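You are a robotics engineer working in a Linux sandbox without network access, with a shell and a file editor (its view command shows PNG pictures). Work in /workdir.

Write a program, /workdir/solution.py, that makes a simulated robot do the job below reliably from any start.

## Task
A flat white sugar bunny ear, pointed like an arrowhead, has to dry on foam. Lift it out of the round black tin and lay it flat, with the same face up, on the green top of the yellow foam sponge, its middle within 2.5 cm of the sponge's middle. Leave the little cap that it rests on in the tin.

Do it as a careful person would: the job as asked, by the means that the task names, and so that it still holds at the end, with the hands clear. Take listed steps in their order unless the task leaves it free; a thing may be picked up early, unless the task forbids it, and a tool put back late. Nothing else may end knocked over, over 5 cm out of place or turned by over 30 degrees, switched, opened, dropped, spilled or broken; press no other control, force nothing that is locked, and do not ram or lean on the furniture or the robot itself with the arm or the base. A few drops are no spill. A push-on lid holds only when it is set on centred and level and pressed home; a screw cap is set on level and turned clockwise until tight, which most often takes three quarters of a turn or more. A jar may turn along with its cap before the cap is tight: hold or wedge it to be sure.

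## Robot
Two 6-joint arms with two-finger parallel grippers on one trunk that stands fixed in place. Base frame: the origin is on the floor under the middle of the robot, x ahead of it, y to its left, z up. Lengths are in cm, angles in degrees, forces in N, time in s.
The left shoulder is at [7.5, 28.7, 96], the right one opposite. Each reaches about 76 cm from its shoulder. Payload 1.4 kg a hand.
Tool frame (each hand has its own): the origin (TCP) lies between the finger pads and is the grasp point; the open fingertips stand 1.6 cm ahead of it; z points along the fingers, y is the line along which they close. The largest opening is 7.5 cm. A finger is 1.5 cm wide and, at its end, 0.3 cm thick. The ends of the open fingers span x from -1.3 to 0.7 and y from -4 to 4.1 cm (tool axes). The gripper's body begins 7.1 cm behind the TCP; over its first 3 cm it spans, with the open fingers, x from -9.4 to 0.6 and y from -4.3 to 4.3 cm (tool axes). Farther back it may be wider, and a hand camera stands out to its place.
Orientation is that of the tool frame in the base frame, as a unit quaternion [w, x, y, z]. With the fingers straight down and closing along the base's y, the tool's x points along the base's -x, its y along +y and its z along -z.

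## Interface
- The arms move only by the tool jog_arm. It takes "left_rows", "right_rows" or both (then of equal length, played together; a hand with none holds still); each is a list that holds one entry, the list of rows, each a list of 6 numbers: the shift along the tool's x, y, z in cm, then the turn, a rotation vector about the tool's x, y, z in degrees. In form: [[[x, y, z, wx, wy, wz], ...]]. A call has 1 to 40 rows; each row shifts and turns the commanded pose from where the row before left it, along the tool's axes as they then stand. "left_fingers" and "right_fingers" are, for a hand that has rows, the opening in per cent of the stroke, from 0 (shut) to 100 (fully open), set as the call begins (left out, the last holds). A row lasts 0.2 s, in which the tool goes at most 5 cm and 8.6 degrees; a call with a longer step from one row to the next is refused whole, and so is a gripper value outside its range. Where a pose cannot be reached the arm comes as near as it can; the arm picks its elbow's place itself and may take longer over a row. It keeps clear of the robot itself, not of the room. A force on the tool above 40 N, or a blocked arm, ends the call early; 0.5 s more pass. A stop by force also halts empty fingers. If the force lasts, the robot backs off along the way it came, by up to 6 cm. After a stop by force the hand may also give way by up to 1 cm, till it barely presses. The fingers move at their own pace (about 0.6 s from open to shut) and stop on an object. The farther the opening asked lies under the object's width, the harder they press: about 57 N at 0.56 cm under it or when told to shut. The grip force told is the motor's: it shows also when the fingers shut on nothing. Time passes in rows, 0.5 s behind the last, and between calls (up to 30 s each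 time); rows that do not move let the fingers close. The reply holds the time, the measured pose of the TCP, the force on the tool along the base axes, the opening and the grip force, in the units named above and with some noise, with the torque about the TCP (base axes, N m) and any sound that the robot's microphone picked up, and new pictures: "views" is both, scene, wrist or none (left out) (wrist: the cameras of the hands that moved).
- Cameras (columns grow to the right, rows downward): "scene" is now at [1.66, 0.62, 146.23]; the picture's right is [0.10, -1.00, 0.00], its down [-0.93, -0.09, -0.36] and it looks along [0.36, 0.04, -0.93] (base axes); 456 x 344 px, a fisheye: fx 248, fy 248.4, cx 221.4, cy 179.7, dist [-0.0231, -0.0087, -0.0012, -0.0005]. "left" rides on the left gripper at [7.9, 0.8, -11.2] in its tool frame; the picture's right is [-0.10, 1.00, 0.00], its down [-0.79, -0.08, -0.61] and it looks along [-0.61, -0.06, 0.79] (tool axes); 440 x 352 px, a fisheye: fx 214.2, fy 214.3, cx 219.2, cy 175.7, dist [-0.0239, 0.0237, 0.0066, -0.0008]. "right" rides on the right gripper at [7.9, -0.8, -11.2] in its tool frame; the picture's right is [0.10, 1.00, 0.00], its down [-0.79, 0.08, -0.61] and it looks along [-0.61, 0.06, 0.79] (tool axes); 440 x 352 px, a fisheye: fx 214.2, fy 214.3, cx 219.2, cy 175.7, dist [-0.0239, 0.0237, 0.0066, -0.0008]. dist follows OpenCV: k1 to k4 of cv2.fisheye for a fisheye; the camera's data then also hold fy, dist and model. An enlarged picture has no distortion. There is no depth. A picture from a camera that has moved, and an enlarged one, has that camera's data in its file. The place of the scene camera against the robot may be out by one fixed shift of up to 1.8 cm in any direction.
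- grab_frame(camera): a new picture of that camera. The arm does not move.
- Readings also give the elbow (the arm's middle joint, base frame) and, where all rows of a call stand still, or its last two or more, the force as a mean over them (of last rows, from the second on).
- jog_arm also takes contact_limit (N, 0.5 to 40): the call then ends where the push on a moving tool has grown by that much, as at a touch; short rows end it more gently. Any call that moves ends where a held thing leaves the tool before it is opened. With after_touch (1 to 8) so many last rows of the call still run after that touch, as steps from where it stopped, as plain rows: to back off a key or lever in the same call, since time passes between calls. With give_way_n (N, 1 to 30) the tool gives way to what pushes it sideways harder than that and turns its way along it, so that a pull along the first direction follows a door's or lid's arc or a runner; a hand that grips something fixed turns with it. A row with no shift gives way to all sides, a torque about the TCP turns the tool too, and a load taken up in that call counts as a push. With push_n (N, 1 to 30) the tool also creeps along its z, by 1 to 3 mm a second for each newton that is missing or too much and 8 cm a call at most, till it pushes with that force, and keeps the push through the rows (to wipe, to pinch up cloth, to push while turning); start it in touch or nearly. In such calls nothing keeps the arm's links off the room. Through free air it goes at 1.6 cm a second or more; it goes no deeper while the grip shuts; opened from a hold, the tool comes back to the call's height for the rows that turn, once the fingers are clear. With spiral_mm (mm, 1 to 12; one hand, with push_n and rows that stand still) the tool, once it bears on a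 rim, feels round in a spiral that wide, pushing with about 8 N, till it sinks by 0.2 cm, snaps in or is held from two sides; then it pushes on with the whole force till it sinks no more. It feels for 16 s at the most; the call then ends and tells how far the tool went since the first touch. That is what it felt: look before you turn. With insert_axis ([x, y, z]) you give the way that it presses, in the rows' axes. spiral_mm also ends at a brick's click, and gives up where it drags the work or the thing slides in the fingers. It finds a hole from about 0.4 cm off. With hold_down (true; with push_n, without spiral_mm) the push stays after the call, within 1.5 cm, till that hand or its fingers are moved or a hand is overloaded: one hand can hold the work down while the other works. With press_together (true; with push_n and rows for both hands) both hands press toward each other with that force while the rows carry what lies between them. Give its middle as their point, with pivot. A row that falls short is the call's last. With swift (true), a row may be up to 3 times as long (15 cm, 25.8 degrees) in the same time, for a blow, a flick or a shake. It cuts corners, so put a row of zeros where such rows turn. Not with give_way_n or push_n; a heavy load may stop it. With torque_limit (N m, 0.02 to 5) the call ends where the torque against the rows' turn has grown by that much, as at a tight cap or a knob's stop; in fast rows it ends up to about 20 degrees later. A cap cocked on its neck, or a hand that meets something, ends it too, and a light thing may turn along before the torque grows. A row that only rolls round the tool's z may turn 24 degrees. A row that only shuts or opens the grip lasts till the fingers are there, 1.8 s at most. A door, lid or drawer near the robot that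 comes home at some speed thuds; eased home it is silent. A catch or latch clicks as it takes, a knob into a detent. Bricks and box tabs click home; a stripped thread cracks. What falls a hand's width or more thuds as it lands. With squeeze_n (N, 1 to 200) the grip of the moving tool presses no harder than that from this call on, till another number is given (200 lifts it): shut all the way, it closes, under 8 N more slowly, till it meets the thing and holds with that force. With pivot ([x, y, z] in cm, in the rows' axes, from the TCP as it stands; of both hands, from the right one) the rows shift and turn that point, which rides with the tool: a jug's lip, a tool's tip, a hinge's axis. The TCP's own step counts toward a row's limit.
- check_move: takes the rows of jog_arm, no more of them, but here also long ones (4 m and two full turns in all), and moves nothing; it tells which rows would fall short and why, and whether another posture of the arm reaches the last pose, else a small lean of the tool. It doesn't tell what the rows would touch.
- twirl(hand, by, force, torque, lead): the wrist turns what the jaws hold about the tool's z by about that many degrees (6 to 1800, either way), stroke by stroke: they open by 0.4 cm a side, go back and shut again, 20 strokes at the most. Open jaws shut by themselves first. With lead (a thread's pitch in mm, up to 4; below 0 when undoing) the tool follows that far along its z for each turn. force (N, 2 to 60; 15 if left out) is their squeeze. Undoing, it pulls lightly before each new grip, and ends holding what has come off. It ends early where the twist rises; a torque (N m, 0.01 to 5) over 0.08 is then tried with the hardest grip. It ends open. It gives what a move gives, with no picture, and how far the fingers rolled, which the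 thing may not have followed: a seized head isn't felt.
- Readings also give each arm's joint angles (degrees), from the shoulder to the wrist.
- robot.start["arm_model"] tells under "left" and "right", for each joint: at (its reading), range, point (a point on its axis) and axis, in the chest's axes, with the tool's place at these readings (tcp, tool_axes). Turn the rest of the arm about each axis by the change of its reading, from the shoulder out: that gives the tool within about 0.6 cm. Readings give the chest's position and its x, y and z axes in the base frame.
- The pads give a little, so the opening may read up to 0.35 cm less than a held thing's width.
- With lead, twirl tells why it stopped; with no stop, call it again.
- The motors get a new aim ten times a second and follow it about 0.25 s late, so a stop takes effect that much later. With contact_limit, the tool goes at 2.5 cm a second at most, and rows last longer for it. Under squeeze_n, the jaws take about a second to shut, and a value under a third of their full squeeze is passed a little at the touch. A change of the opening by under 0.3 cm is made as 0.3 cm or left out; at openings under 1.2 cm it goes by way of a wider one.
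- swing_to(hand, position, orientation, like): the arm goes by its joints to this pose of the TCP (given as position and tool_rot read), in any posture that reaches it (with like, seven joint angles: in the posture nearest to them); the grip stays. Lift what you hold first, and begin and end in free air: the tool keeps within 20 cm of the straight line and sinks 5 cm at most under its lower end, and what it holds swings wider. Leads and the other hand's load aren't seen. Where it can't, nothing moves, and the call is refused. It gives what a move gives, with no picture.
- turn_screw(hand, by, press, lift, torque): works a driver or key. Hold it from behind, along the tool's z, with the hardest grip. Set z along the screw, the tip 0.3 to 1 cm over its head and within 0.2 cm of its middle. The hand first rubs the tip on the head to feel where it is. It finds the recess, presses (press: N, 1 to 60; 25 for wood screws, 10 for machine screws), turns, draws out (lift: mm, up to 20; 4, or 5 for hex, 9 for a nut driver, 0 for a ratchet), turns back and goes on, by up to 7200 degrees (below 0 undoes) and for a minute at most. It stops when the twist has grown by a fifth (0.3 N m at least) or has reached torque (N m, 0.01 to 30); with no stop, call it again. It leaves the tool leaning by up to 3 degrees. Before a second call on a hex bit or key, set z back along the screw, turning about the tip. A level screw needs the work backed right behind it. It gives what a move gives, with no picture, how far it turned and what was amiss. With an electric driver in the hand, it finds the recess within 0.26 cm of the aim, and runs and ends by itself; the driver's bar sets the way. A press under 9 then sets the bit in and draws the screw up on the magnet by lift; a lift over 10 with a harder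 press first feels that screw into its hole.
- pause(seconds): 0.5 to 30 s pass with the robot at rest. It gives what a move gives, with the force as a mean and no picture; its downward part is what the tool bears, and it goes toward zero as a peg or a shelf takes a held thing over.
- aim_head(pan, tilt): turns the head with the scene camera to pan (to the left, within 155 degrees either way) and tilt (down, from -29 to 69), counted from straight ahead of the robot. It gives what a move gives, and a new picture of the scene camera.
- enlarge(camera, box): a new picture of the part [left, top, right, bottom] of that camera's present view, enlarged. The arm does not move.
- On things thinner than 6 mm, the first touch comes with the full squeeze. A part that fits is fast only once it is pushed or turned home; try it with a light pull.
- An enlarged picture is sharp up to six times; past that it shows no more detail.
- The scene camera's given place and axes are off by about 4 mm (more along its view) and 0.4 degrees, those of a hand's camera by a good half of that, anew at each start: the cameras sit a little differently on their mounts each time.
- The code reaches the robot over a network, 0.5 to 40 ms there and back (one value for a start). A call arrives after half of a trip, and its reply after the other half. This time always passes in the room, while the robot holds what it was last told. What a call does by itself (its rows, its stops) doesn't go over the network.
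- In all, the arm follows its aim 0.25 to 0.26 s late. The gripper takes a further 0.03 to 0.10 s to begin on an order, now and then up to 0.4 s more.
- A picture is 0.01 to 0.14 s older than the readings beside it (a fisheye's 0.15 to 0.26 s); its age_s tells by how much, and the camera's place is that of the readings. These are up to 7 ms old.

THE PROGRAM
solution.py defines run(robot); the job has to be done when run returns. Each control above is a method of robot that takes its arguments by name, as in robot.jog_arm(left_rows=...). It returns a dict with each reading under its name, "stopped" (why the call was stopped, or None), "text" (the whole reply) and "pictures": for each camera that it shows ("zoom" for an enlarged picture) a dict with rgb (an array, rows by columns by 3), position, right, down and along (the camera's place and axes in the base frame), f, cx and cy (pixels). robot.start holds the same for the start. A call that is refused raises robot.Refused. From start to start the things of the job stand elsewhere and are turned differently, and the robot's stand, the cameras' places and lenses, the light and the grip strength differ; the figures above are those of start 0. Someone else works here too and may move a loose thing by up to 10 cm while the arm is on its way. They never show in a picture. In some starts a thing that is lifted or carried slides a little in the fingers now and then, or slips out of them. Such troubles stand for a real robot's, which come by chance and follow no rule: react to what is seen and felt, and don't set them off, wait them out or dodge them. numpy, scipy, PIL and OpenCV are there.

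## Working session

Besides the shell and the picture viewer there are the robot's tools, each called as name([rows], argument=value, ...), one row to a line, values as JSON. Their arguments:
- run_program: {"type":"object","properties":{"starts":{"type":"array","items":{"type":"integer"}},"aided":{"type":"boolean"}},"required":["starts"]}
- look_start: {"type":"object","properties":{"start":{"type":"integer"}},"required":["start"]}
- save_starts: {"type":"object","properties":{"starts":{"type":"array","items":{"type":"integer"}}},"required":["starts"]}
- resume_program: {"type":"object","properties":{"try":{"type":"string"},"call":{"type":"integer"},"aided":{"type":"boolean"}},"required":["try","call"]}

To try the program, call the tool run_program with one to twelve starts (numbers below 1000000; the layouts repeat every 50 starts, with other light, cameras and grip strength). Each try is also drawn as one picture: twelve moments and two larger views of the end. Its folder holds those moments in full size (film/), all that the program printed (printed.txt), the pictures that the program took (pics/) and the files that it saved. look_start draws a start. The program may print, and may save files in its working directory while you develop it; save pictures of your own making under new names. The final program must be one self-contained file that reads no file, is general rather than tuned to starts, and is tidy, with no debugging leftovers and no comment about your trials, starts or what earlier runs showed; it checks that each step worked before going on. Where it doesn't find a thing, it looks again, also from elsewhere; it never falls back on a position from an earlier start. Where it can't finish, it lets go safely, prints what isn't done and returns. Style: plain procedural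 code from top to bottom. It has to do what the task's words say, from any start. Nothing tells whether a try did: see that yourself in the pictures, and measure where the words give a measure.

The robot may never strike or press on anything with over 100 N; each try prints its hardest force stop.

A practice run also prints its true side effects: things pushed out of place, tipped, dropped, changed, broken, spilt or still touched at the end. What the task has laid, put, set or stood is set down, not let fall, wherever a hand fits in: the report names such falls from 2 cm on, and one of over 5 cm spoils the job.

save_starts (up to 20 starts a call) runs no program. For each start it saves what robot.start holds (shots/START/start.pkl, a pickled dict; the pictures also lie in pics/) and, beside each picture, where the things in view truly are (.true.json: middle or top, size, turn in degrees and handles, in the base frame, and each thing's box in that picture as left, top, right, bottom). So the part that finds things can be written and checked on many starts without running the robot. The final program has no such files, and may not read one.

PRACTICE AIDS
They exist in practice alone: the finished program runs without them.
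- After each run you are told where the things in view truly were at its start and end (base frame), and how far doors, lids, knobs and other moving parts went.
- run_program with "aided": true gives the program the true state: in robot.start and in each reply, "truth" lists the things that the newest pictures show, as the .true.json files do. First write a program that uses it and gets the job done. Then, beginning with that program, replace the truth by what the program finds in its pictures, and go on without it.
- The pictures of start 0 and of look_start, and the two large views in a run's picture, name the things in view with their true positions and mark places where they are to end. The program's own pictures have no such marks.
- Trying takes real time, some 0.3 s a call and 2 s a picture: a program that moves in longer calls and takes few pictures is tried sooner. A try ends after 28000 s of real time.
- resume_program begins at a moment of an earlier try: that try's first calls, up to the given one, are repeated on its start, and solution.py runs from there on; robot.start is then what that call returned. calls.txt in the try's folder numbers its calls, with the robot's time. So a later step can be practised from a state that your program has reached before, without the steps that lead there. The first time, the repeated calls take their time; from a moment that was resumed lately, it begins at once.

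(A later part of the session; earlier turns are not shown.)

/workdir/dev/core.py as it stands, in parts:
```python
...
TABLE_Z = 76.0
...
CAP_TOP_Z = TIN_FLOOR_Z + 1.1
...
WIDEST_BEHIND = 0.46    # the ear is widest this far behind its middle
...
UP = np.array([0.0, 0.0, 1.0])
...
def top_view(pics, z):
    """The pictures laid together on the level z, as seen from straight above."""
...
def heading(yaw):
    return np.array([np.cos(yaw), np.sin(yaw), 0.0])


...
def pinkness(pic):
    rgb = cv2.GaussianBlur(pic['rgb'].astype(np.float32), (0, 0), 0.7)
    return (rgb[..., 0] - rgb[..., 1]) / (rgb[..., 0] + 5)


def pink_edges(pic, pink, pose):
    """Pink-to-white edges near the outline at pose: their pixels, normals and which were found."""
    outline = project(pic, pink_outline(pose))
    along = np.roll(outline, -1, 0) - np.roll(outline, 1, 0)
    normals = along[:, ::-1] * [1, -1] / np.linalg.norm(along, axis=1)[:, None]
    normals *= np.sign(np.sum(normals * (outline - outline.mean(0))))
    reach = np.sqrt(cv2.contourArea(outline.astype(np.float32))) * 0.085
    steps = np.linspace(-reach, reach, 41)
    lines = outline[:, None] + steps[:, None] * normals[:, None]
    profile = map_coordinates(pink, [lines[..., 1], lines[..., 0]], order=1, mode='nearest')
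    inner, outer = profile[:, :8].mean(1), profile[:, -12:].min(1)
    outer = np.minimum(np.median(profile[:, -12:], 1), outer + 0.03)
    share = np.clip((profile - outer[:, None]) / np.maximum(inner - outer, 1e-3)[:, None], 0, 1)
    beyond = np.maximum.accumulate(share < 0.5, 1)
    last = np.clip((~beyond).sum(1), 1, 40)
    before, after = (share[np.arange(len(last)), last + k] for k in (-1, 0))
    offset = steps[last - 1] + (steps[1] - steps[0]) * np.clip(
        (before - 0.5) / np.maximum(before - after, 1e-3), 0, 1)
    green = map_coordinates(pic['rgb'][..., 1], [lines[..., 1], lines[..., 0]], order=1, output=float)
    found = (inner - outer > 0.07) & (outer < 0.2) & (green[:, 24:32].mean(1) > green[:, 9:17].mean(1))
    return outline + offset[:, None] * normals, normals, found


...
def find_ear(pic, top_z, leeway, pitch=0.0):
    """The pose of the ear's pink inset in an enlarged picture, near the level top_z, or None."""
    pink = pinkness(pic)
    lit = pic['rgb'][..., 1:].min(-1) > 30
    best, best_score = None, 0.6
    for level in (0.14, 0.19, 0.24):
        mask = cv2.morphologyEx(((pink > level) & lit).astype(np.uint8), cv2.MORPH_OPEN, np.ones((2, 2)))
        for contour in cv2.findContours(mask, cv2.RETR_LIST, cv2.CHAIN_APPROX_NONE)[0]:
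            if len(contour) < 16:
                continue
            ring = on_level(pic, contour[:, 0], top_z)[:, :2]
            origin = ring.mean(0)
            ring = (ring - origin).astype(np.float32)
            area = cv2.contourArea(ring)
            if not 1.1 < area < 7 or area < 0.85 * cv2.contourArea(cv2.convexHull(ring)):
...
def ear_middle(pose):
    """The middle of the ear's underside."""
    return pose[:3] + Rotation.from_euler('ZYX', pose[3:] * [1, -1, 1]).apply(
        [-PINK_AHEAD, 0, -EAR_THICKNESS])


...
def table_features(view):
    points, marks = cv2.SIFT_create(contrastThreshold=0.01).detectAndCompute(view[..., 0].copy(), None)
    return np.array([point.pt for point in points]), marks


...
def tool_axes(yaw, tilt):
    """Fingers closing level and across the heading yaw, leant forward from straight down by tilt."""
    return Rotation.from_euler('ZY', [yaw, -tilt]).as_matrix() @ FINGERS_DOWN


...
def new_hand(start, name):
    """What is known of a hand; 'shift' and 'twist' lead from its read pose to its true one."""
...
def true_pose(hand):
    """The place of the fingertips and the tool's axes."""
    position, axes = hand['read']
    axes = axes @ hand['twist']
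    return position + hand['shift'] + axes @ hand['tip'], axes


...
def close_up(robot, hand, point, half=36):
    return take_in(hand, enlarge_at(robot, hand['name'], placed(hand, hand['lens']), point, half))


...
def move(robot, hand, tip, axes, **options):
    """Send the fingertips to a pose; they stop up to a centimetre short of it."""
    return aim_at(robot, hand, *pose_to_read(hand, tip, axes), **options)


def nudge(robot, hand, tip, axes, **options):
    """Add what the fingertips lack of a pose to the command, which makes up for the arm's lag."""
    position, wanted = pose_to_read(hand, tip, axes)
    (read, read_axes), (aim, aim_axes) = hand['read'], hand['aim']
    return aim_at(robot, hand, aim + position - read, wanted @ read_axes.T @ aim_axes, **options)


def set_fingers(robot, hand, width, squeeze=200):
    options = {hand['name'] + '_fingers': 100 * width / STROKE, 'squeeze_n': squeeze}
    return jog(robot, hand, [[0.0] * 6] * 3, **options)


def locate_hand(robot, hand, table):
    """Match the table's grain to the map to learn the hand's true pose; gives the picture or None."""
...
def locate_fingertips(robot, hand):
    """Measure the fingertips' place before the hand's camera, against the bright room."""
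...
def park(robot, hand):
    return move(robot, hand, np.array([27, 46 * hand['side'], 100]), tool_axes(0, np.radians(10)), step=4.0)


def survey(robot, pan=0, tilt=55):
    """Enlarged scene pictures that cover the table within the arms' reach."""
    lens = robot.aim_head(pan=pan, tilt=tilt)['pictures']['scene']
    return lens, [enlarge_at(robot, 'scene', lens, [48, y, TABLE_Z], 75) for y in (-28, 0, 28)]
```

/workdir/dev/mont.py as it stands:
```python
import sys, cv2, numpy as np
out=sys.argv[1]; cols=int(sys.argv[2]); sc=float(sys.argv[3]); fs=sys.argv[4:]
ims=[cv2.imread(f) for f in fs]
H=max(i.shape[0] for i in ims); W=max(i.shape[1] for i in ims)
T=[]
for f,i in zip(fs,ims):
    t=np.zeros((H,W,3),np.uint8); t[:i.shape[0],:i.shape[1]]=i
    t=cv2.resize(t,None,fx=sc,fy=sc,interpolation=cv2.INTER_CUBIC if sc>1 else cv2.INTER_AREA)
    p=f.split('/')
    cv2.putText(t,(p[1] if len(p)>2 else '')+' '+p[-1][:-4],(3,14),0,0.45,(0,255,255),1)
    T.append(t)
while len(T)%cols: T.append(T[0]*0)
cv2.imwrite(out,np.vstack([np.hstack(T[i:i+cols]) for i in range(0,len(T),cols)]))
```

run_program(starts=[0,1,3], aided=true)

```text
start 0: the program ran to its end; ended at 106 s after 97 calls; force stops 0; side effects: none; picture: runs/007_start0/film.png
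truly, at the start (base frame, cm): sugar bunny ear middle [51.0, -15.0, 77.7], turned 0.0 degrees; sponge middle [48.7, 18.1, 77.6]; cake tin middle [51.0, -15.0, 79.7], turned -90.0 degrees
truly, at the end (base frame, cm): sugar bunny ear middle [51.0, -18.9, 76.6], turned -11.0 degrees; sponge middle [48.7, 18.1, 77.6]; cake tin middle [51.0, -15.0, 79.7], turned -90.0 degrees; lid middle [52.0, -16.7, 76.9], turned -100.0 degrees; ramekin middle [67.5, -12.5, 78.3], turned -90.0 degrees; golden syrup bottle middle [78.0, -18.0, 84.3], turned -70.0 degrees; golden syrup bottle flip lid middle [78.0, -18.0, 93.1], turned to -0.0 degrees (shut 0.0, open 150.0); plain cupcake in a yellow case middle [79.1, -33.1, 80.2]; tub lid middle [71.5, 8.5, 76.4], turned -90.0 degrees
truly, parts that move: golden syrup bottle flip lid turns from 0 (shut) to 150 (open) degrees: -0 at the start, -0 to -0 on the way, -0 at the end
he commanded pose is now the measured one
   SHUT width 0.0 None
0.35 ear [ 50.212 -15.989  78.127] [360.94   0.46   0.  ] tip-ear [-0.605  0.225  0.466]
0.35 ear [ 50.217 -16.014  78.118] [3.6092e+02 4.4000e-01 1.0000e-02] tip-ear [-0.727  0.058  0.332]
   SHUT width 0.0 (array([-0.727,  0.519,  0.49 ]), array([3.6014e+02, 2.1000e-01, 2.0000e-02]))
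0.28 ear [ 50.408 -16.844  78.099] [360.14   0.48  -0.  ] tip-ear [-0.695  0.062  0.422]
0.28 ear [ 50.397 -16.824  78.13 ] [360.1    0.44   0.  ] tip-ear [-0.575 -0.044  0.394]
   SHUT width 0.0 None
0.2 ear [ 50.472 -18.588  76.979] [ 3.5101e+02  5.0000e-01 -1.0000e-02] tip-ear [-0.358  1.062  1.091]
0.2 ear [ 50.485 -18.658  76.924] [ 3.5097e+02  5.4000e-01 -1.0000e-02] tip-ear [-0.354  1.061  1.036]
   SHUT width 0.0 (array([0.623, 1.041, 1.19 ]), array([ 3.531e+02,  4.800e-01, -2.000e-02]))
0.12 ear [ 50.342 -18.825  76.858] [ 3.5361e+02  3.9000e-01 -2.0000e-02] tip-ear [ 0.816 -0.022  1.148]
0.12 ear [ 50.288 -18.762  76.777] [ 3.5374e+02  2.3000e-01 -2.0000e-02] tip-ear [ 0.803 -0.016  1.145]
   SHUT width 0.02 (array([0.823, 1.388, 1.175]), array([ 3.5318e+02,  2.4000e-01, -2.0000e-02]))
0.05 ear [ 50.226 -18.791  76.74 ] [ 3.5369e+02  1.6000e-01 -5.0000e-02] tip-ear [0.819 0.248 1.093]
0.05 ear [ 50.134 -18.812  76.645] [ 3.5366e+02 -7.0000e-02 -5.0000e-02] tip-ear [0.815 0.255 1.104]
   SHUT width 0.0 (array([0.81, 1.62, 1.15]), array([ 3.5318e+02, -2.3000e-01, -5.0000e-02]))
-0.02 ear [ 50.004 -18.828  76.536] [ 3.5368e+02 -3.4000e-01 -4.0000e-02] tip-ear [0.785 0.307 1.114]
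-0.02 ear [ 49.764 -18.898  76.239] [ 3.5358e+02 -7.5000e-01 -5.0000e-02] tip-ear [0.787 0.31  1.105]
   SHUT width 0.73 (array([0.789, 1.736, 1.083]), array([ 3.5326e+02, -6.9000e-01, -7.0000e-02]))
-0.1 ear [ 49.579 -18.917  75.814] [ 3.5344e+02 -1.2400e+00 -8.0000e-02] tip-ear [0.786 0.312 1.075]
right hand stopped: stopped in row 4 (right hand): the arm was blocked (hand on something outside); the commanded pose is now the measured one
-0.1 ear [ 50.49  -18.742  76.913] [ 3.5368e+02  6.3000e-01 -2.0000e-02] tip-ear [0.818 0.312 1.146]
   SHUT width 0.0 (array([0.926, 1.08 , 1.217]), array([ 3.5147e+02,  5.3000e-01, -1.0000e-02]))
-0.18 ear [ 50.396 -19.25   76.911] [ 3.5145e+02  4.3000e-01 -3.0000e-02] tip-ear [0.948 0.852 1.117]
-0.18 ear [ 50.326 -19.309  76.842] [ 3.5135e+02  3.5000e-01 -3.0000e-02] tip-ear [0.951 0.849 1.082]
   SHUT width 1.3 (array([1.054, 1.421, 1.131]), array([ 3.5119e+02,  3.7000e-01, -3.0000e-02]))

start 1: the program crashed; ended at 5 s after 6 calls; force stops 0; side effects: none; picture: runs/007_start1/film.png
truly, at the start (base frame, cm): sugar bunny ear middle [46.0, -14.2, 77.7], turned 0.0 degrees; sponge middle [47.8, 19.2, 77.6]; cake tin middle [46.0, -14.2, 79.7], turned -90.0 degrees; lid middle [46.0, -14.2, 76.9], turned -90.0 degrees; tub lid middle [66.5, 9.3, 76.4], turned -90.0 degrees; ramekin middle [62.5, -11.7, 78.3], turned -90.0 degrees
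truly, at the end (base frame, cm): sugar bunny ear middle [46.0, -14.2, 77.7], turned 0.0 degrees; sponge middle [47.8, 19.2, 77.6]
sponge [48.96776855 20.18724854 79.2       ] [47.8, 19.2, 77.6] ear [None, None, None] [46.0, -14.2, 79.7]
Traceback (most recent call last):
  File "solution.py", line 394, in run
    ear = [e for e in ears if e is not None][0]
          ~~~~~~~~~~~~~~~~~~~~~~~~~~~~~~~~~~^^^
IndexError: list index out of range

start 3: the program ran to its end; ended at 87 s after 97 calls; force stops 0; side effects: none; picture: runs/007_start3/film.png
truly, at the start (base frame, cm): sugar bunny ear middle [51.0, -16.9, 77.7], turned 0.0 degrees; sponge middle [51.3, 2.6, 77.6]; cake tin middle [51.0, -16.9, 79.7], turned -90.0 degrees
truly, at the end (base frame, cm): sugar bunny ear middle [51.5, -16.9, 77.7], turned -3.0 degrees; sponge middle [51.3, 2.6, 77.6]; cake tin middle [51.0, -16.9, 79.7], turned -90.0 degrees; lid middle [51.1, -16.9, 76.9], turned -98.0 degrees; ramekin middle [67.5, -14.4, 78.3], turned -90.0 degrees; golden syrup bottle flip lid middle [78.0, -19.9, 93.1], turned to -0.0 degrees (shut 0.0, open 150.0); golden syrup bottle middle [78.0, -19.9, 84.3], turned -70.0 degrees; tub lid middle [71.5, 6.6, 76.4], turned -90.0 degrees; plain cupcake in a yellow case middle [79.1, -35.0, 80.2]
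truly, parts that move: golden syrup bottle flip lid turns from 0 (shut) to 150 (open) degrees: -0 at the start, -0 to -0 on the way, -0 at the end
965] [ 3.5994e+02  6.1000e-01 -1.0000e-02] tip-ear [-0.633 -0.07   0.592]
0.45 ear [ 52.558 -17.881  77.979] [359.97   0.63  -0.  ] tip-ear [-0.581 -0.052  0.551]
0.45 ear [ 52.568 -17.868  77.965] [360.01   0.61  -0.  ] tip-ear [-0.589 -0.051  0.558]
   SHUT width 1.58 (array([-0.759,  0.008,  0.367]), array([359.7 ,   0.52,  -0.  ]))
0.35 ear [ 52.594 -17.939  77.958] [359.77   0.59  -0.  ] tip-ear [-0.628  0.048  0.357]
   SHUT width 1.58 (array([-0.755,  0.011,  0.373]), array([359.53,   0.59,  -0.  ]))
0.28 ear [ 52.679 -17.934  77.952] [ 3.5961e+02  6.1000e-01 -1.0000e-02] tip-ear [-0.761 -0.019  0.17 ]
0.28 ear [ 52.662 -17.917  77.994] [ 3.5965e+02  6.2000e-01 -1.0000e-02] tip-ear [-0.463  0.058  0.256]
   SHUT width 1.82 (array([-0.405,  0.005,  0.297]), array([359.42,   0.49,   0.  ]))
0.2 ear [ 52.674 -17.8    77.961] [ 3.5942e+02  6.3000e-01 -1.0000e-02] tip-ear [-0.653 -0.145  0.011]
0.2 ear [ 52.664 -17.747  77.98 ] [ 3.5949e+02  6.6000e-01 -1.0000e-02] tip-ear [-0.666 -0.147  0.008]
   SHUT width 2.08 (array([-0.651,  0.01 ,  0.08 ]), array([3.601e+02, 6.000e-01, 1.000e-02]))
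0.12 ear [ 52.689 -17.876  78.001] [ 3.6001e+02  6.4000e-01 -1.0000e-02] tip-ear [-0.657  0.004  0.095]
   SHUT width 2.06 (array([-0.64 ,  0.014,  0.076]), array([3.6074e+02, 6.0000e-01, 7.0000e-02]))
0.05 ear [ 52.72  -17.888  77.978] [ 3.6035e+02  6.5000e-01 -1.0000e-02] tip-ear [-0.698  0.01   0.108]
0.05 ear [ 52.71  -17.909  77.992] [ 3.6038e+02  6.7000e-01 -1.0000e-02] tip-ear [-0.679  0.008  0.093]
right hand stopped: stopped in row 5 (right hand): the held thing left the tool; the commanded pose is now the measured one
   SHUT width 0.0 None
-0.02 ear [ 52.999 -17.653  77.93 ] [359.41   0.55   0.  ] tip-ear [-0.566 -0.084  0.306]
-0.02 ear [ 52.964 -17.616  77.982] [359.47   0.63  -0.  ] tip-ear [-0.553 -0.084  0.048]
   SHUT width 2.08 (array([-0.581,  0.009,  0.076]), array([3.5999e+02, 4.9000e-01, 1.0000e-02]))
-0.1 ear [ 52.997 -17.748  77.949] [ 3.5997e+02  5.9000e-01 -1.0000e-02] tip-ear [-0.66  -0.013 -0.194]
-0.1 ear [ 53.025 -17.77   77.969] [359.92   0.6   -0.  ] tip-ear [-0.681 -0.016 -0.198]
   SHUT width 2.64 (array([-0.486,  0.02 , -0.145]), array([356.6 ,   0.57,  -0.  ]))
-0.18 ear [ 52.956 -17.663  77.991] [356.69   0.64   0.  ] tip-ear [-0.494  0.015 -0.201]
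-0.18 ear [ 52.967 -17.666  77.98 ] [ 3.567e+02  6.400e-01 -1.000e-02] tip-ear [-0.517  0.017 -0.193]
   SHUT width 2.64 (array([-0.515, -0.029, -0.218]), array([356.79,   0.57,  -0.  ]))
```

```bash
cd /workdir; head -32 runs/007_start0/printed.txt | cut -c1-220; echo; head -16 runs/007_start3/printed.txt | cut -c1-220; ls runs/007_start3/pics/*.png | xargs -n1 basename | tr '\n' ' ';  ls runs/007_start0/pics/*.png | xargs -n1 basename | tr '\n' ' '
```

```text
sponge [47.61372925 17.60368896 79.2       ] [48.7, 18.1, 77.6] ear [array([ 5.02481937e+01, -1.57810828e+01,  7.78999612e+01,  6.29210137e+00,
       -1.09762701e-03,  2.89674363e-04]), array([ 5.01933672e+01, -1.57791322e+01,  7.78999653e+01,  6.29464498e+00,
       -1.02661841e-03,  1.99824862e-04]), None] [51.0, -15.0, 79.7]
   tips [array([-4.19683871,  1.712     ]), array([4.13767742, 1.744     ])] 8.33451612903226 [ 0.577 -0.027  1.767] [  8.02  -0.73 -11.18]
   located right 330 [-1.08 -0.83  0.53] [ 0.67 -0.33 -3.59]
ear [ 50.18  -15.706  78.087] [3.6022e+02 1.5000e-01 0.0000e+00] tip [ 46.   -16.95  90.25]
   located right 216 [-1.08 -0.65  0.41] [ 0.62 -0.33 -3.88]
ear [ 50.215 -15.723  78.023] [360.24   0.42  -0.  ] tip [ 48.24 -15.73  83.83]
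   located right 98 [-1.06 -0.61  0.38] [ 0.58 -0.29 -3.88]
ear [ 50.169 -15.736  78.052] [ 3.6011e+02  2.9000e-01 -1.0000e-02] tip [ 49.51 -15.71  80.6 ]
1.0 ear [ 50.148 -15.714  78.081] [3.6027e+02 4.0000e-01 1.0000e-02] tip-ear [-0.577  0.003  1.053]
0.6 ear [ 50.119 -15.702  78.097] [360.26   0.43   0.  ] tip-ear [-0.541  0.019  0.596]
0.6 ear [ 50.12  -15.698  78.106] [3.6024e+02 4.3000e-01 1.0000e-02] tip-ear [-0.543  0.014  0.584]
0.45 ear [ 50.098 -15.665  78.1  ] [360.27   0.44  -0.  ] tip-ear [-0.573 -0.05   0.508]
right hand stopped: stopped in row 5 (right hand): the held thing left the tool; the commanded pose is now the measured one
   SHUT width 0.0 None
0.35 ear [ 50.212 -15.989  78.127] [360.94   0.46   0.  ] tip-ear [-0.605  0.225  0.466]
0.35 ear [ 50.217 -16.014  78.118] [3.6092e+02 4.4000e-01 1.0000e-02] tip-ear [-0.727  0.058  0.332]
   SHUT width 0.0 (array([-0.727,  0.519,  0.49 ]), array([3.6014e+02, 2.1000e-01, 2.0000e-02]))
0.28 ear [ 50.408 -16.844  78.099] [360.14   0.48  -0.  ] tip-ear [-0.695  0.062  0.422]
0.28 ear [ 50.397 -16.824  78.13 ] [360.1    0.44   0.  ] tip-ear [-0.575 -0.044  0.394]
   SHUT width 0.0 None
0.2 ear [ 50.472 -18.588  76.979] [ 3.5101e+02  5.0000e-01 -1.0000e-02] tip-ear [-0.358  1.062  1.091]
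0.2 ear [ 50.485 -18.658  76.924] [ 3.5097e+02  5.4000e-01 -1.0000e-02] tip-ear [-0.354  1.061  1.036]
   SHUT width 0.0 (array([0.623, 1.041, 1.19 ]), array([ 3.531e+02,  4.800e-01, -2.000e-02]))
0.12 ear [ 50.342 -18.825  76.858] [ 3.5361e+02  3.9000e-01 -2.0000e-02] tip-ear [ 0.816 -0.022  1.148]
0.12 ear [ 50.288 -18.762  76.777] [ 3.5374e+02  2.3000e-01 -2.0000e-02] tip-ear [ 0.803 -0.016  1.145]
   SHUT width 0.02 (array([0.823, 1.388, 1.175]), array([ 3.5318e+02,  2.4000e-01, -2.0000e-02]))
0.05 ear [ 50.226 -18.791  76.74 ] [ 3.5369e+02  1.6000e-01 -5.0000e-02] tip-ear [0.819 0.248 1.093]
0.05 ear [ 50.134 -18.812  76.645] [ 3.5366e+02 -7.0000e-02 -5.0000e-02] tip-ear [0.815 0.255 1.104]
   SHUT width 0.0 (array([0.81, 1.62, 1.15]), array([ 3.5318e+02, -2.3000e-01, -5.0000e-02]))
-0.02 ear [ 50.004 -18.828  76.536] [ 3.5368e+02 -3.4000e-01 -4.0000e-02] tip-ear [0.785 0.307 1.114]

sponge [52.59065674  1.67403687 79.2       ] [51.3, 2.6, 77.6] ear [array([ 5.24953436e+01, -1.79046604e+01,  7.78999841e+01,  6.36097438e+00,
       -5.19170440e-04,  2.31851814e-04]), array([ 5.24549421e+01, -1.78998667e+01,  7.78999640e+01,  6.31869479e+00,
       -1.10293811e-03,  3.70341159e-04]), None] [51.0, -16.9, 79.7]
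   tips [array([-4.52096774,  1.488     ]), array([3.84548387, 1.496     ])] 8.366451612903228 [ 0.606 -0.338  1.482] [  7.95  -0.87 -11.18]
   located right 221 [ 1.37 -0.82 -0.03] [-1.11  0.73  0.7 ]
ear [ 52.695 -17.744  77.75 ] [ 3.598e+02  7.400e-01 -1.000e-02] tip [ 50.56 -18.8   89.74]
   located right 150 [ 1.44 -0.9  -0.06] [-1.11  0.85  0.66]
ear [ 52.613 -17.786  77.914] [360.05   0.58  -0.  ] tip [ 51.26 -17.76  83.92]
   located right 79 [ 1.44 -0.81 -0.13] [-1.2   0.85  0.53]
ear [ 52.55  -17.796  77.958] [ 3.5997e+02  4.0000e-01 -1.0000e-02] tip [ 51.92 -17.57  80.75]
1.0 ear [ 52.579 -17.885  77.931] [359.97   0.59  -0.  ] tip-ear [-0.741  0.128  0.75 ]
1.0 ear [ 52.585 -17.905  77.974] [ 3.5991e+02  6.1000e-01 -1.0000e-02] tip-ear [-0.669  0.092  0.761]
0.6 ear [ 52.542 -17.879  77.968] [359.95   0.58   0.  ] tip-ear [-0.387  0.012  0.764]
0.6 ear [ 52.57  -17.905  77.965] [ 3.5994e+02  6.1000e-01 -1.0000e-02] tip-ear [-0.633 -0.07   0.592]
0.45 ear [ 52.558 -17.881  77.979] [359.97   0.63  -0.  ] tip-ear [-0.581 -0.052  0.551]
0.45 ear [ 52.568 -17.868  77.965] [360.01   0.61  -0.  ] tip-ear [-0.589 -0.051  0.558]
000_left.png 000_right.png 000_scene.png 003_scene.png 004_zoom.png 005_zoom.png 006_zoom.png 010_zoom.png 011_zoom.png 014_right.png 015_zoom.png 018_right.png 019_zoom.png 021_right.png 022_zoom.png 024_zoom.png 026_zoom.png 029_zoom.png 031_zoom.png 033_zoom.png 035_zoom.png 038_zoom.png 040_zoom.png 042_zoom.png 045_zoom.png 047_zoom.png 049_zoom.png 051_zoom.png 054_zoom.png 056_zoom.png 058_zoom.png 060_zoom.png 063_zoom.png 065_zoom.png 067_zoom.png 070_zoom.png 072_zoom.png 074_zoom.png 076_zoom.png 079_zoom.png 081_zoom.png 083_zoom.png 085_zoom.png 088_zoom.png 090_zoom.png 092_zoom.png 094_zoom.png 097_zoom.png 099_zoom.png 101_zoom.png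 103_zoom.png 106_zoom.png 108_zoom.png 000_left.png 000_right.png 000_scene.png 003_scene.png 004_zoom.png 005_zoom.png 006_zoom.png 010_zoom.png 011_zoom.png 014_right.png 015_zoom.png 018_right.png 019_zoom.png 021_right.png 022_zoom.png 025_zoom.png 027_zoom.png 029_zoom.png 031_zoom.png 034_zoom.png 036_zoom.png 038_zoom.png 040_zoom.png 043_zoom.png 045_zoom.png 047_zoom.png 049_zoom.png 052_zoom.png 054_zoom.png 056_zoom.png 059_zoom.png 061_zoom.png 064_zoom.png 066_zoom.png 068_zoom.png 071_zoom.png 073_zoom.png 075_zoom.png 077_zoom.png 080_zoom.png 082_zoom.png 084_zoom.png 086_zoom.png 089_zoom.png 091_zoom.png 093_zoom.png 095_zoom.png 098_zoom.png 100_zoom.png 102_zoom.png 105_zoom.png 108_zoom.png 110_zoom.png 
```

```bash
cd /workdir; P=runs/007_start3/pics; Q=runs/007_start0/pics; python3 dev/mont.py dev/a.png 4 1.0 $P/035_zoom.png $P/038_zoom.png $P/056_zoom.png $P/066_zoom.png $P/082_zoom.png $P/084_zoom.png $P/093_zoom.png $P/102_zoom.png $Q/031_zoom.png $Q/033_zoom.png $Q/042_zoom.png runs/007_start1/pics/004_zoom.png
```

```text
[ WARN:0@0.029] global loadsave.cpp:275 findDecoder imread_('runs/007_start3/pics/066_zoom.png'): can't open/read file: check file path/integrity
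[ WARN:0@0.029] global loadsave.cpp:275 findDecoder imread_('runs/007_start3/pics/082_zoom.png'): can't open/read file: check file path/integrity
[ WARN:0@0.029] global loadsave.cpp:275 findDecoder imread_('runs/007_start3/pics/084_zoom.png'): can't open/read file: check file path/integrity
[ WARN:0@0.029] global loadsave.cpp:275 findDecoder imread_('runs/007_start3/pics/093_zoom.png'): can't open/read file: check file path/integrity
[ WARN:0@0.029] global loadsave.cpp:275 findDecoder imread_('runs/007_start3/pics/102_zoom.png'): can't open/read file: check file path/integrity
[ WARN:0@0.036] global loadsave.cpp:275 findDecoder imread_('runs/007_start0/pics/033_zoom.png'): can't open/read file: check file path/integrity
[ WARN:0@0.036] global loadsave.cpp:275 findDecoder imread_('runs/007_start0/pics/042_zoom.png'): can't open/read file: check file path/integrity
Traceback (most recent call last):
  File "/workdir/dev/mont.py", line 4, in <module>
    H=max(i.shape[0] for i in ims); W=max(i.shape[1] for i in ims)
  File "/workdir/dev/mont.py", line 4, in <genexpr>
    H=max(i.shape[0] for i in ims); W=max(i.shape[1] for i in ims)
          ^^^^^^^
AttributeError: 'NoneType' object has no attribute 'shape'
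```

View /workdir/dev/a.png

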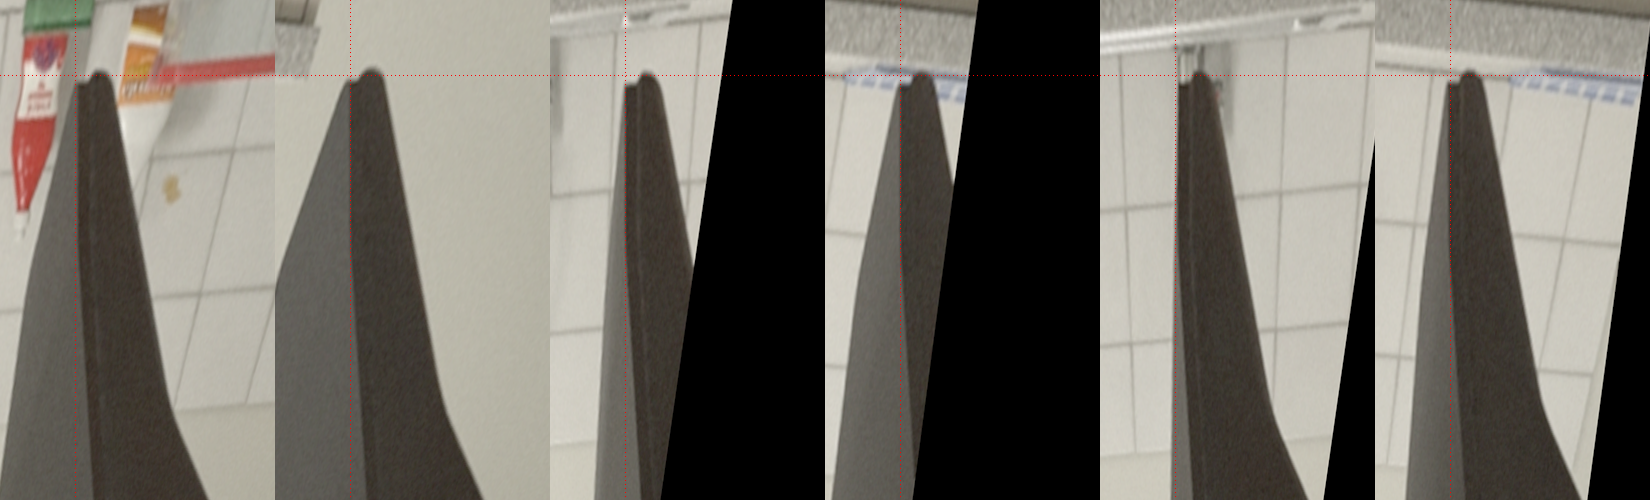

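```bash
cd /workdir; P=runs/007_start3/pics; Q=runs/007_start0/pics; python3 dev/mont.py dev/a.png 4 1.0 $P/038_zoom.png $P/040_zoom.png $P/056_zoom.png $P/065_zoom.png $P/081_zoom.png $P/083_zoom.png $P/092_zoom.png $P/101_zoom.png $Q/031_zoom.png $Q/034_zoom.png $Q/043_zoom.png runs/007_start1/pics/004_zoom.png
```

```text
(no output)
```

View /workdir/dev/a.png

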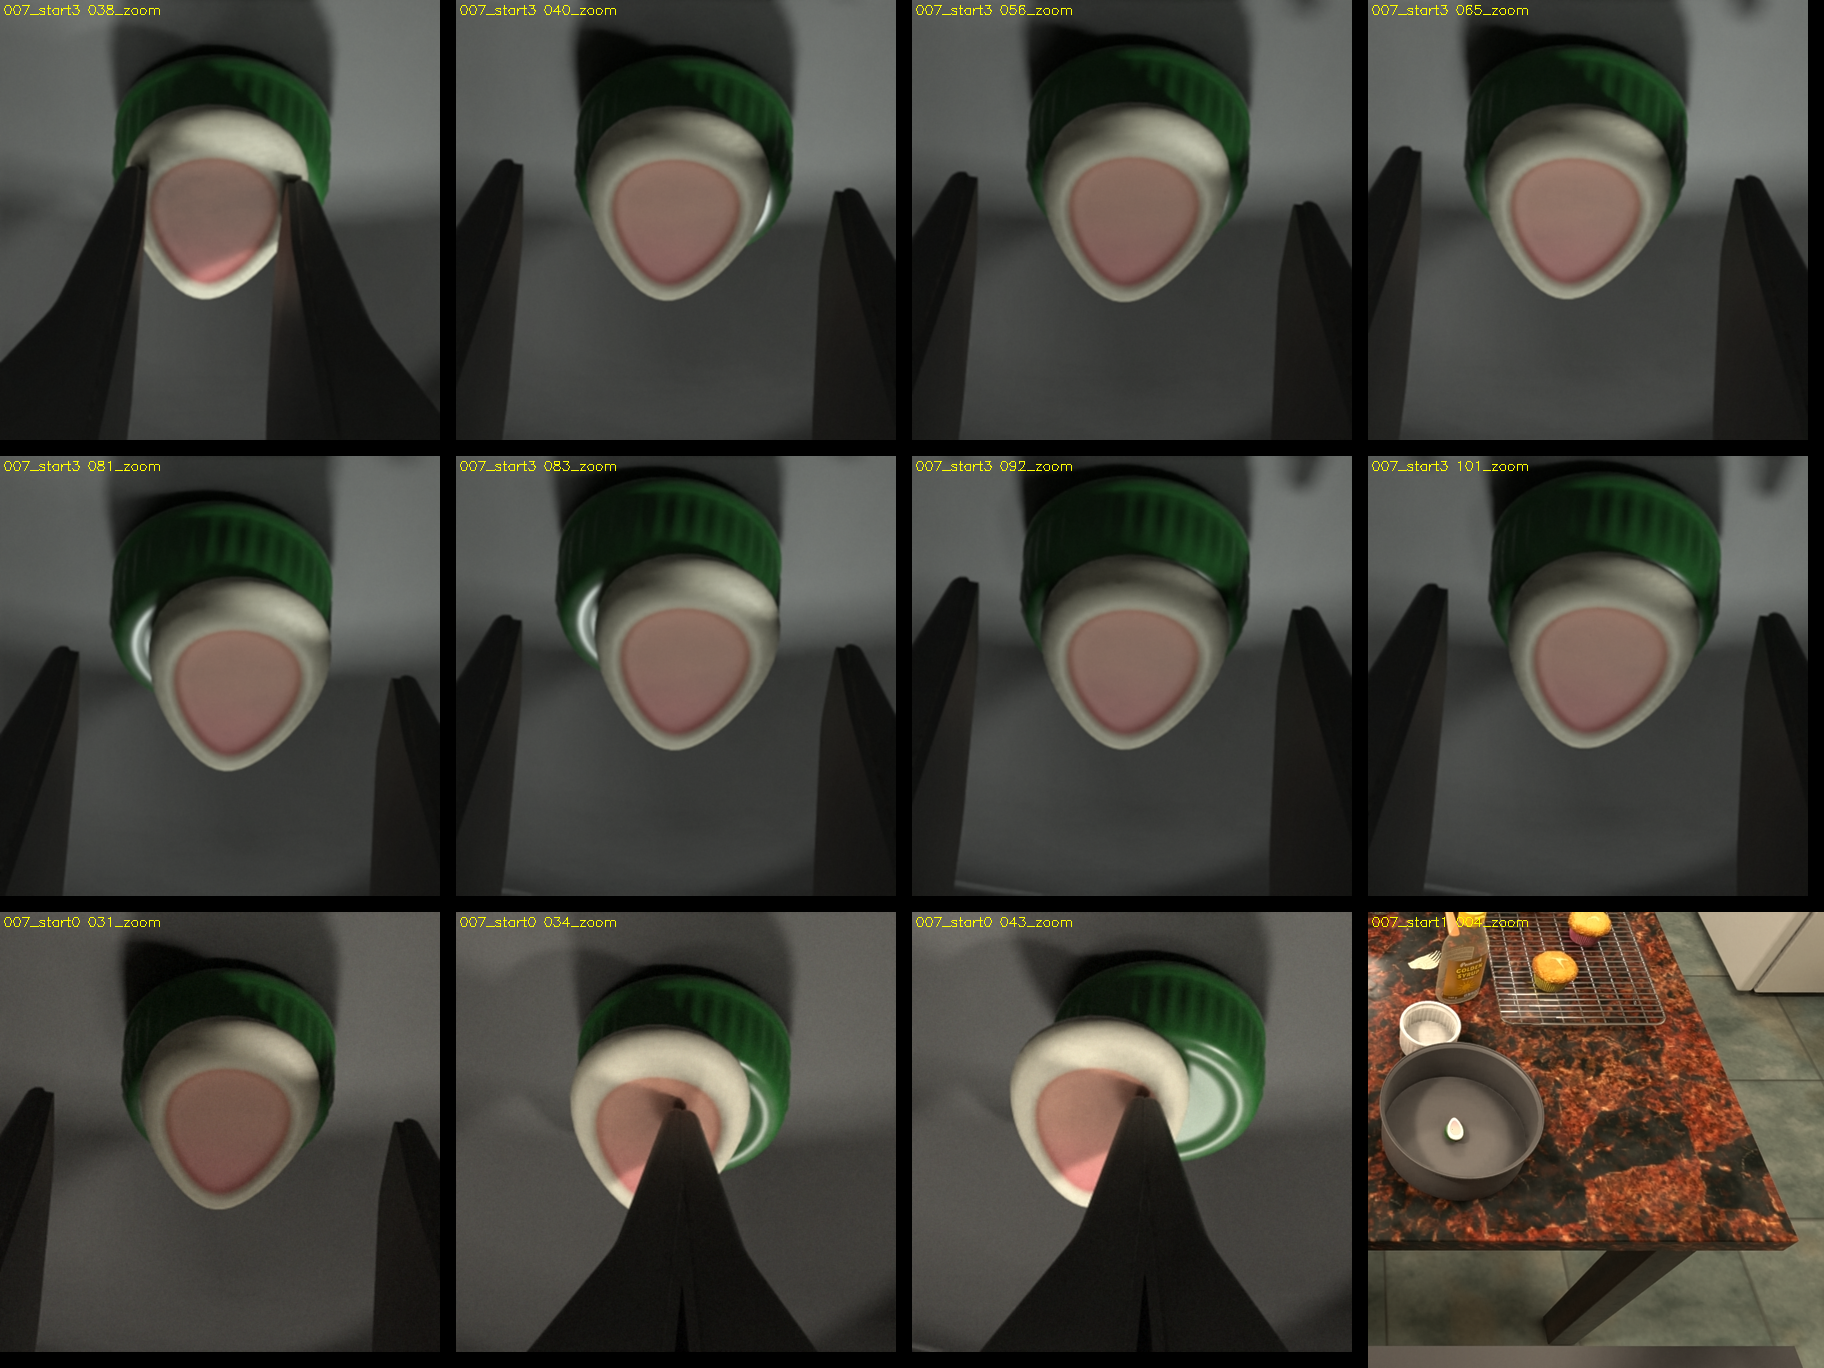

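```bash
cd /workdir; cat > dev/util.py <<'E'
import json, cv2, numpy as np
def load(f):
    p=json.load(open(f+'.json')); p={k:(np.array(v) if isinstance(v,list) else v) for k,v in p.items()}
    p['rgb']=cv2.imread(f+'.png')[...,::-1].copy(); return p
E
python3 - <<'E'
import sys; sys.path.insert(0,'/workdir/dev')
from core import *
from util import *
import pickle
p=load('runs/007_start1/pics/004_zoom')
print(p['rgb'][204:230:2,87].tolist()); print(p['rgb'][217,77:98].tolist())
for s in range(30):
    d=pickle.load(open(f'shots/{s}/start.pkl','rb'))
    o=[]
    for c in ('scene','left','right'):
        T=[t for t in json.load(open(f'shots/{s}/pics/000_{c}.true.json'))['things'] if t['name'].startswith('sugar') and 'box' in t]
        im=d['pictures'][c]['rgb']
        if T:
            l,t,r,b=T[0]['box']; q=im[t:b+1,l:r+1].reshape(-1,3); o.append((c,q[q.sum(1).argmax()].tolist(),im[(t+b)//2,(l+r)//2].tolist(), int(np.median(im))))
    print(s,o)
E
```

```text
[[122, 107, 91], [250, 239, 225], [255, 238, 223], [249, 208, 186], [254, 215, 187], [255, 226, 194], [255, 235, 198], [255, 239, 200], [254, 239, 200], [250, 239, 205], [255, 255, 240], [255, 255, 235], [76, 68, 44]]
[[86, 110, 60], [128, 154, 100], [199, 213, 172], [255, 255, 237], [255, 254, 231], [249, 235, 205], [250, 232, 195], [221, 202, 164], [255, 241, 202], [255, 239, 200], [255, 237, 199], [255, 237, 199], [254, 237, 199], [254, 237, 199], [253, 238, 202], [252, 241, 211], [255, 255, 233], [248, 245, 217], [131, 129, 100], [96, 91, 68], [107, 96, 79]]
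0 [('right', [230, 204, 181], [235, 185, 157], 67)]
1 [('left', [248, 218, 193], [228, 159, 130], 61), ('right', [255, 249, 223], [254, 194, 157], 86)]
2 [('left', [226, 205, 181], [209, 141, 116], 66), ('right', [233, 203, 184], [202, 138, 112], 78)]
3 [('right', [253, 232, 206], [252, 203, 179], 81)]
4 [('right', [235, 219, 189], [230, 168, 140], 62)]
5 [('scene', [243, 221, 193], [243, 196, 163], 118), ('right', [230, 213, 192], [231, 193, 165], 80)]
6 [('left', [237, 213, 185], [233, 176, 146], 59)]
7 [('scene', [168, 150, 135], [157, 114, 98], 80), ('left', [186, 172, 160], [187, 138, 120], 62), ('right', [223, 195, 171], [223, 161, 136], 83)]
8 [('scene', [217, 193, 175], [211, 152, 133], 83), ('right', [255, 230, 203], [254, 204, 176], 79)]
9 [('left', [204, 175, 146], [192, 136, 108], 57), ('right', [193, 169, 148], [183, 129, 103], 68)]
10 [('left', [214, 197, 175], [209, 158, 139], 52), ('right', [255, 254, 228], [247, 188, 160], 78)]
11 [('left', [223, 186, 155], [214, 142, 115], 55), ('right', [255, 211, 168], [250, 158, 121], 61)]
12 [('left', [244, 220, 190], [239, 171, 143], 66), ('right', [255, 247, 215], [248, 204, 172], 80)]
13 [('right', [255, 255, 240], [254, 226, 193], 76)]
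14 [('right', [247, 223, 193], [237, 170, 142], 58)]
15 [('left', [228, 210, 197], [229, 180, 164], 63)]
16 [('left', [244, 240, 219], [232, 187, 161], 60), ('right', [216, 199, 177], [216, 168, 143], 68)]
17 [('left', [200, 183, 155], [184, 128, 103], 63), ('right', [166, 140, 118], [162, 111, 88], 61)]
18 [('left', [254, 223, 185], [246, 174, 138], 57), ('right', [255, 253, 224], [250, 202, 167], 84)]
19 [('left', [227, 196, 166], [230, 166, 139], 55), ('right', [237, 219, 189], [223, 167, 138], 63)]
20 []
21 [('left', [252, 233, 213], [250, 187, 167], 69), ('right', [248, 231, 205], [235, 168, 148], 62)]
22 [('left', [255, 255, 241], [250, 227, 190], 85), ('right', [255, 255, 232], [255, 232, 193], 90)]
23 [('left', [255, 242, 210], [250, 187, 153], 67), ('right', [225, 201, 176], [203, 152, 128], 64)]
24 [('scene', [235, 223, 203], [225, 175, 151], 100), ('right', [245, 240, 225], [244, 216, 192], 76)]
25 [('scene', [155, 145, 130], [149, 106, 89], 58), ('left', [185, 158, 134], [175, 121, 98], 53), ('right', [175, 164, 142], [172, 126, 104], 53)]
26 [('right', [223, 185, 159], [224, 173, 147], 64)]
27 [('left', [243, 228, 210], [233, 184, 165], 70), ('right', [230, 215, 200], [219, 177, 155], 71)]
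28 [('left', [243, 230, 198], [235, 178, 147], 56)]
29 [('left', [255, 245, 219], [253, 206, 175], 74), ('right', [253, 239, 212], [248, 195, 164], 63)]
```

```bash
cd /workdir; python3 - <<'E'
s=open('dev/core.py').read()
s=s.replace("return (rgb[..., 0] - rgb[..., 1]) / (rgb[..., 0] + 5)","return (rgb[..., 0] - rgb[..., 1:].mean(-1)) / (rgb[..., 0] + 5)")
s=s.replace("(inner - outer > 0.07) & (outer < 0.2) & (green[:, 24:32].mean(1) > green[:, 9:17].mean(1))","(inner - outer > 0.05) & (outer < 0.27) & (green[:, 24:32].mean(1) > green[:, 9:17].mean(1))")
s=s.replace("for level in (0.14, 0.19, 0.24):\n        mask = cv2.morphologyEx(((pink","for level in (0.2, 0.15, 0.25, 0.11, 0.3, 0.08):\n        mask = cv2.morphologyEx(((pink")
open('dev/core.py','w').write(s)
E
python3 - <<'E'
import sys; sys.path.insert(0,'/workdir/dev')
from core import *
from util import *
np.set_printoptions(suppress=True,precision=3)
for s in (0,1,3):
  for n in (4,5,6):
    print(s,n,find_ear(load(f'runs/007_start{s}/pics/00{n}_zoom'), 77.9, [9, 9, 0.01, 3, 0.01, 0.01]))
for n in (22,29,31,40,56,65):
    print(find_ear(load(f'runs/007_start3/pics/0{n}_zoom'), 77.9, [9, 9, 30, 3, 0.02, 0.003]))
E
cat dev/core.py > solution.py; cat >> solution.py <<'E'

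np.set_printoptions(suppress=True,precision=3, linewidth=200)
LOOSE = [9, 9, 30, 3, 0.02, 0.003]
def run(robot):
    truth = {t['name']: t for t in robot.start['truth']}
    hands = [new_hand(robot.start, n) for n in ('left', 'right')]
    for h in hands:
        park(robot, h)
    lens, pics = survey(robot)
    table = table_features(top_view(pics, TABLE_Z))
    ears = [find_ear(p, CAP_TOP_Z + 0.4, [9, 9, 0.01, 3, 0.01, 0.01]) for p in pics]
    ear = [e for e in ears if e is not None][0]
    hand = hands[1]
    locate_fingertips(robot, hand)
    tilt = np.radians(20)
    axes = tool_axes(ear[3], tilt)
    set_fingers(robot, hand, 4.0)
    for h in (12, 6, 2.5):
        move(robot, hand, ear_middle(ear) + [-0.25 * h, 0, h], axes)
        locate_hand(robot, hand, table)
        ear = find_ear(close_up(robot, hand, ear[:3]), ear[2], LOOSE)
        axes = tool_axes(ear[3], tilt)
    def show(tag, e, loose=LOOSE):
        e2 = find_ear(close_up(robot, hand, e[:3]), e[2], loose)
        tip, ax = true_pose(hand)
        print('  ', tag, 'w', hand['width'], 'aim-read', hand['aim'][0] - hand['read'][0], 'roll', np.degrees(ax[2, 1]).round(1), *(('none',) if e2 is None else ('ear', e2[:3], np.degrees(e2[3:]).round(1), 'tip-ear', tip - ear_middle(e2))))
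        return e if e2 is None else e2
    for trial, (squeeze, back, press) in enumerate([(3, 0.1, 0.2), (1.5, 0.1, 0.2), (6, 0.1, 0.2), (3, 0.0, 0.3), (3, 0.3, 0.3)]):
        print('TRIAL', squeeze, back, press)
        for h in (1.0, 0.35, 0.3, 0.3):
            goal = ear_middle(ear) - heading(ear[3]) * (WIDEST_BEHIND + back) + UP * h
            err = goal - true_pose(hand)[0]
            if h < 0.32 and np.abs(err[:2]).max() < 0.1 and err[2] > -0.12: break
            goal[2] = min(goal[2], true_pose(hand)[0][2])
            nudge(robot, hand, goal, axes, step=1.0)
            ear = show('approach', ear)
        set_fingers(robot, hand, 2.4)
        ear = show('narrow', ear)
        goal = ear_middle(ear) - heading(ear[3]) * (WIDEST_BEHIND + back) - UP * press
        nudge(robot, hand, goal, axes, step=0.25)
        ear = show('sunk', ear)
        set_fingers(robot, hand, 0, squeeze)
        ear = show('SHUT', ear)
        low = true_pose(hand)[0]
        nudge(robot, hand, low + UP * 3.0, axes, step=0.7)
        show('LIFT', ear, [9, 9, 30, 3, 1, 0.003])
        nudge(robot, hand, low + UP * 0.6, axes, step=0.7)
        nudge(robot, hand, low + UP * 0.05, axes, step=0.5)
        nudge(robot, hand, low + UP * 0.0, axes, step=0.5)
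        set_fingers(robot, hand, 3.6)
        nudge(robot, hand, low + UP * 3.5, axes, step=1)
        nudge(robot, hand, low + UP * 1.2, axes, step=1)
        ear = show('back', ear)
        axes = tool_axes(ear[3], tilt)
    move(robot, hand, ear_middle(ear) + [-3, 0, 12], axes)
E
```

```text
0 4 [ 50.255 -15.767  77.9     6.275  -0.001   0.   ]
0 5 [ 50.2   -15.774  77.9     6.294  -0.001   0.   ]
0 6 None
1 4 None
1 5 [ 47.176 -13.459  77.9     6.366  -0.001   0.   ]
1 6 None
3 4 [ 52.517 -17.89   77.9     6.343  -0.001   0.   ]
3 5 [ 52.457 -17.891  77.9     6.304  -0.001   0.   ]
3 6 None
[ 51.161 -17.086  78.124   6.274   0.021  -0.001]
[ 51.111 -17.115  78.127   6.274   0.025  -0.002]
[ 51.137 -17.137  78.124   6.273   0.026  -0.002]
[ 51.127 -17.089  78.158   6.272   0.026  -0.002]
[ 51.231 -17.12   78.138   6.263   0.026  -0.003]
[ 51.244 -17.095  78.165   6.274   0.027  -0.003]
```

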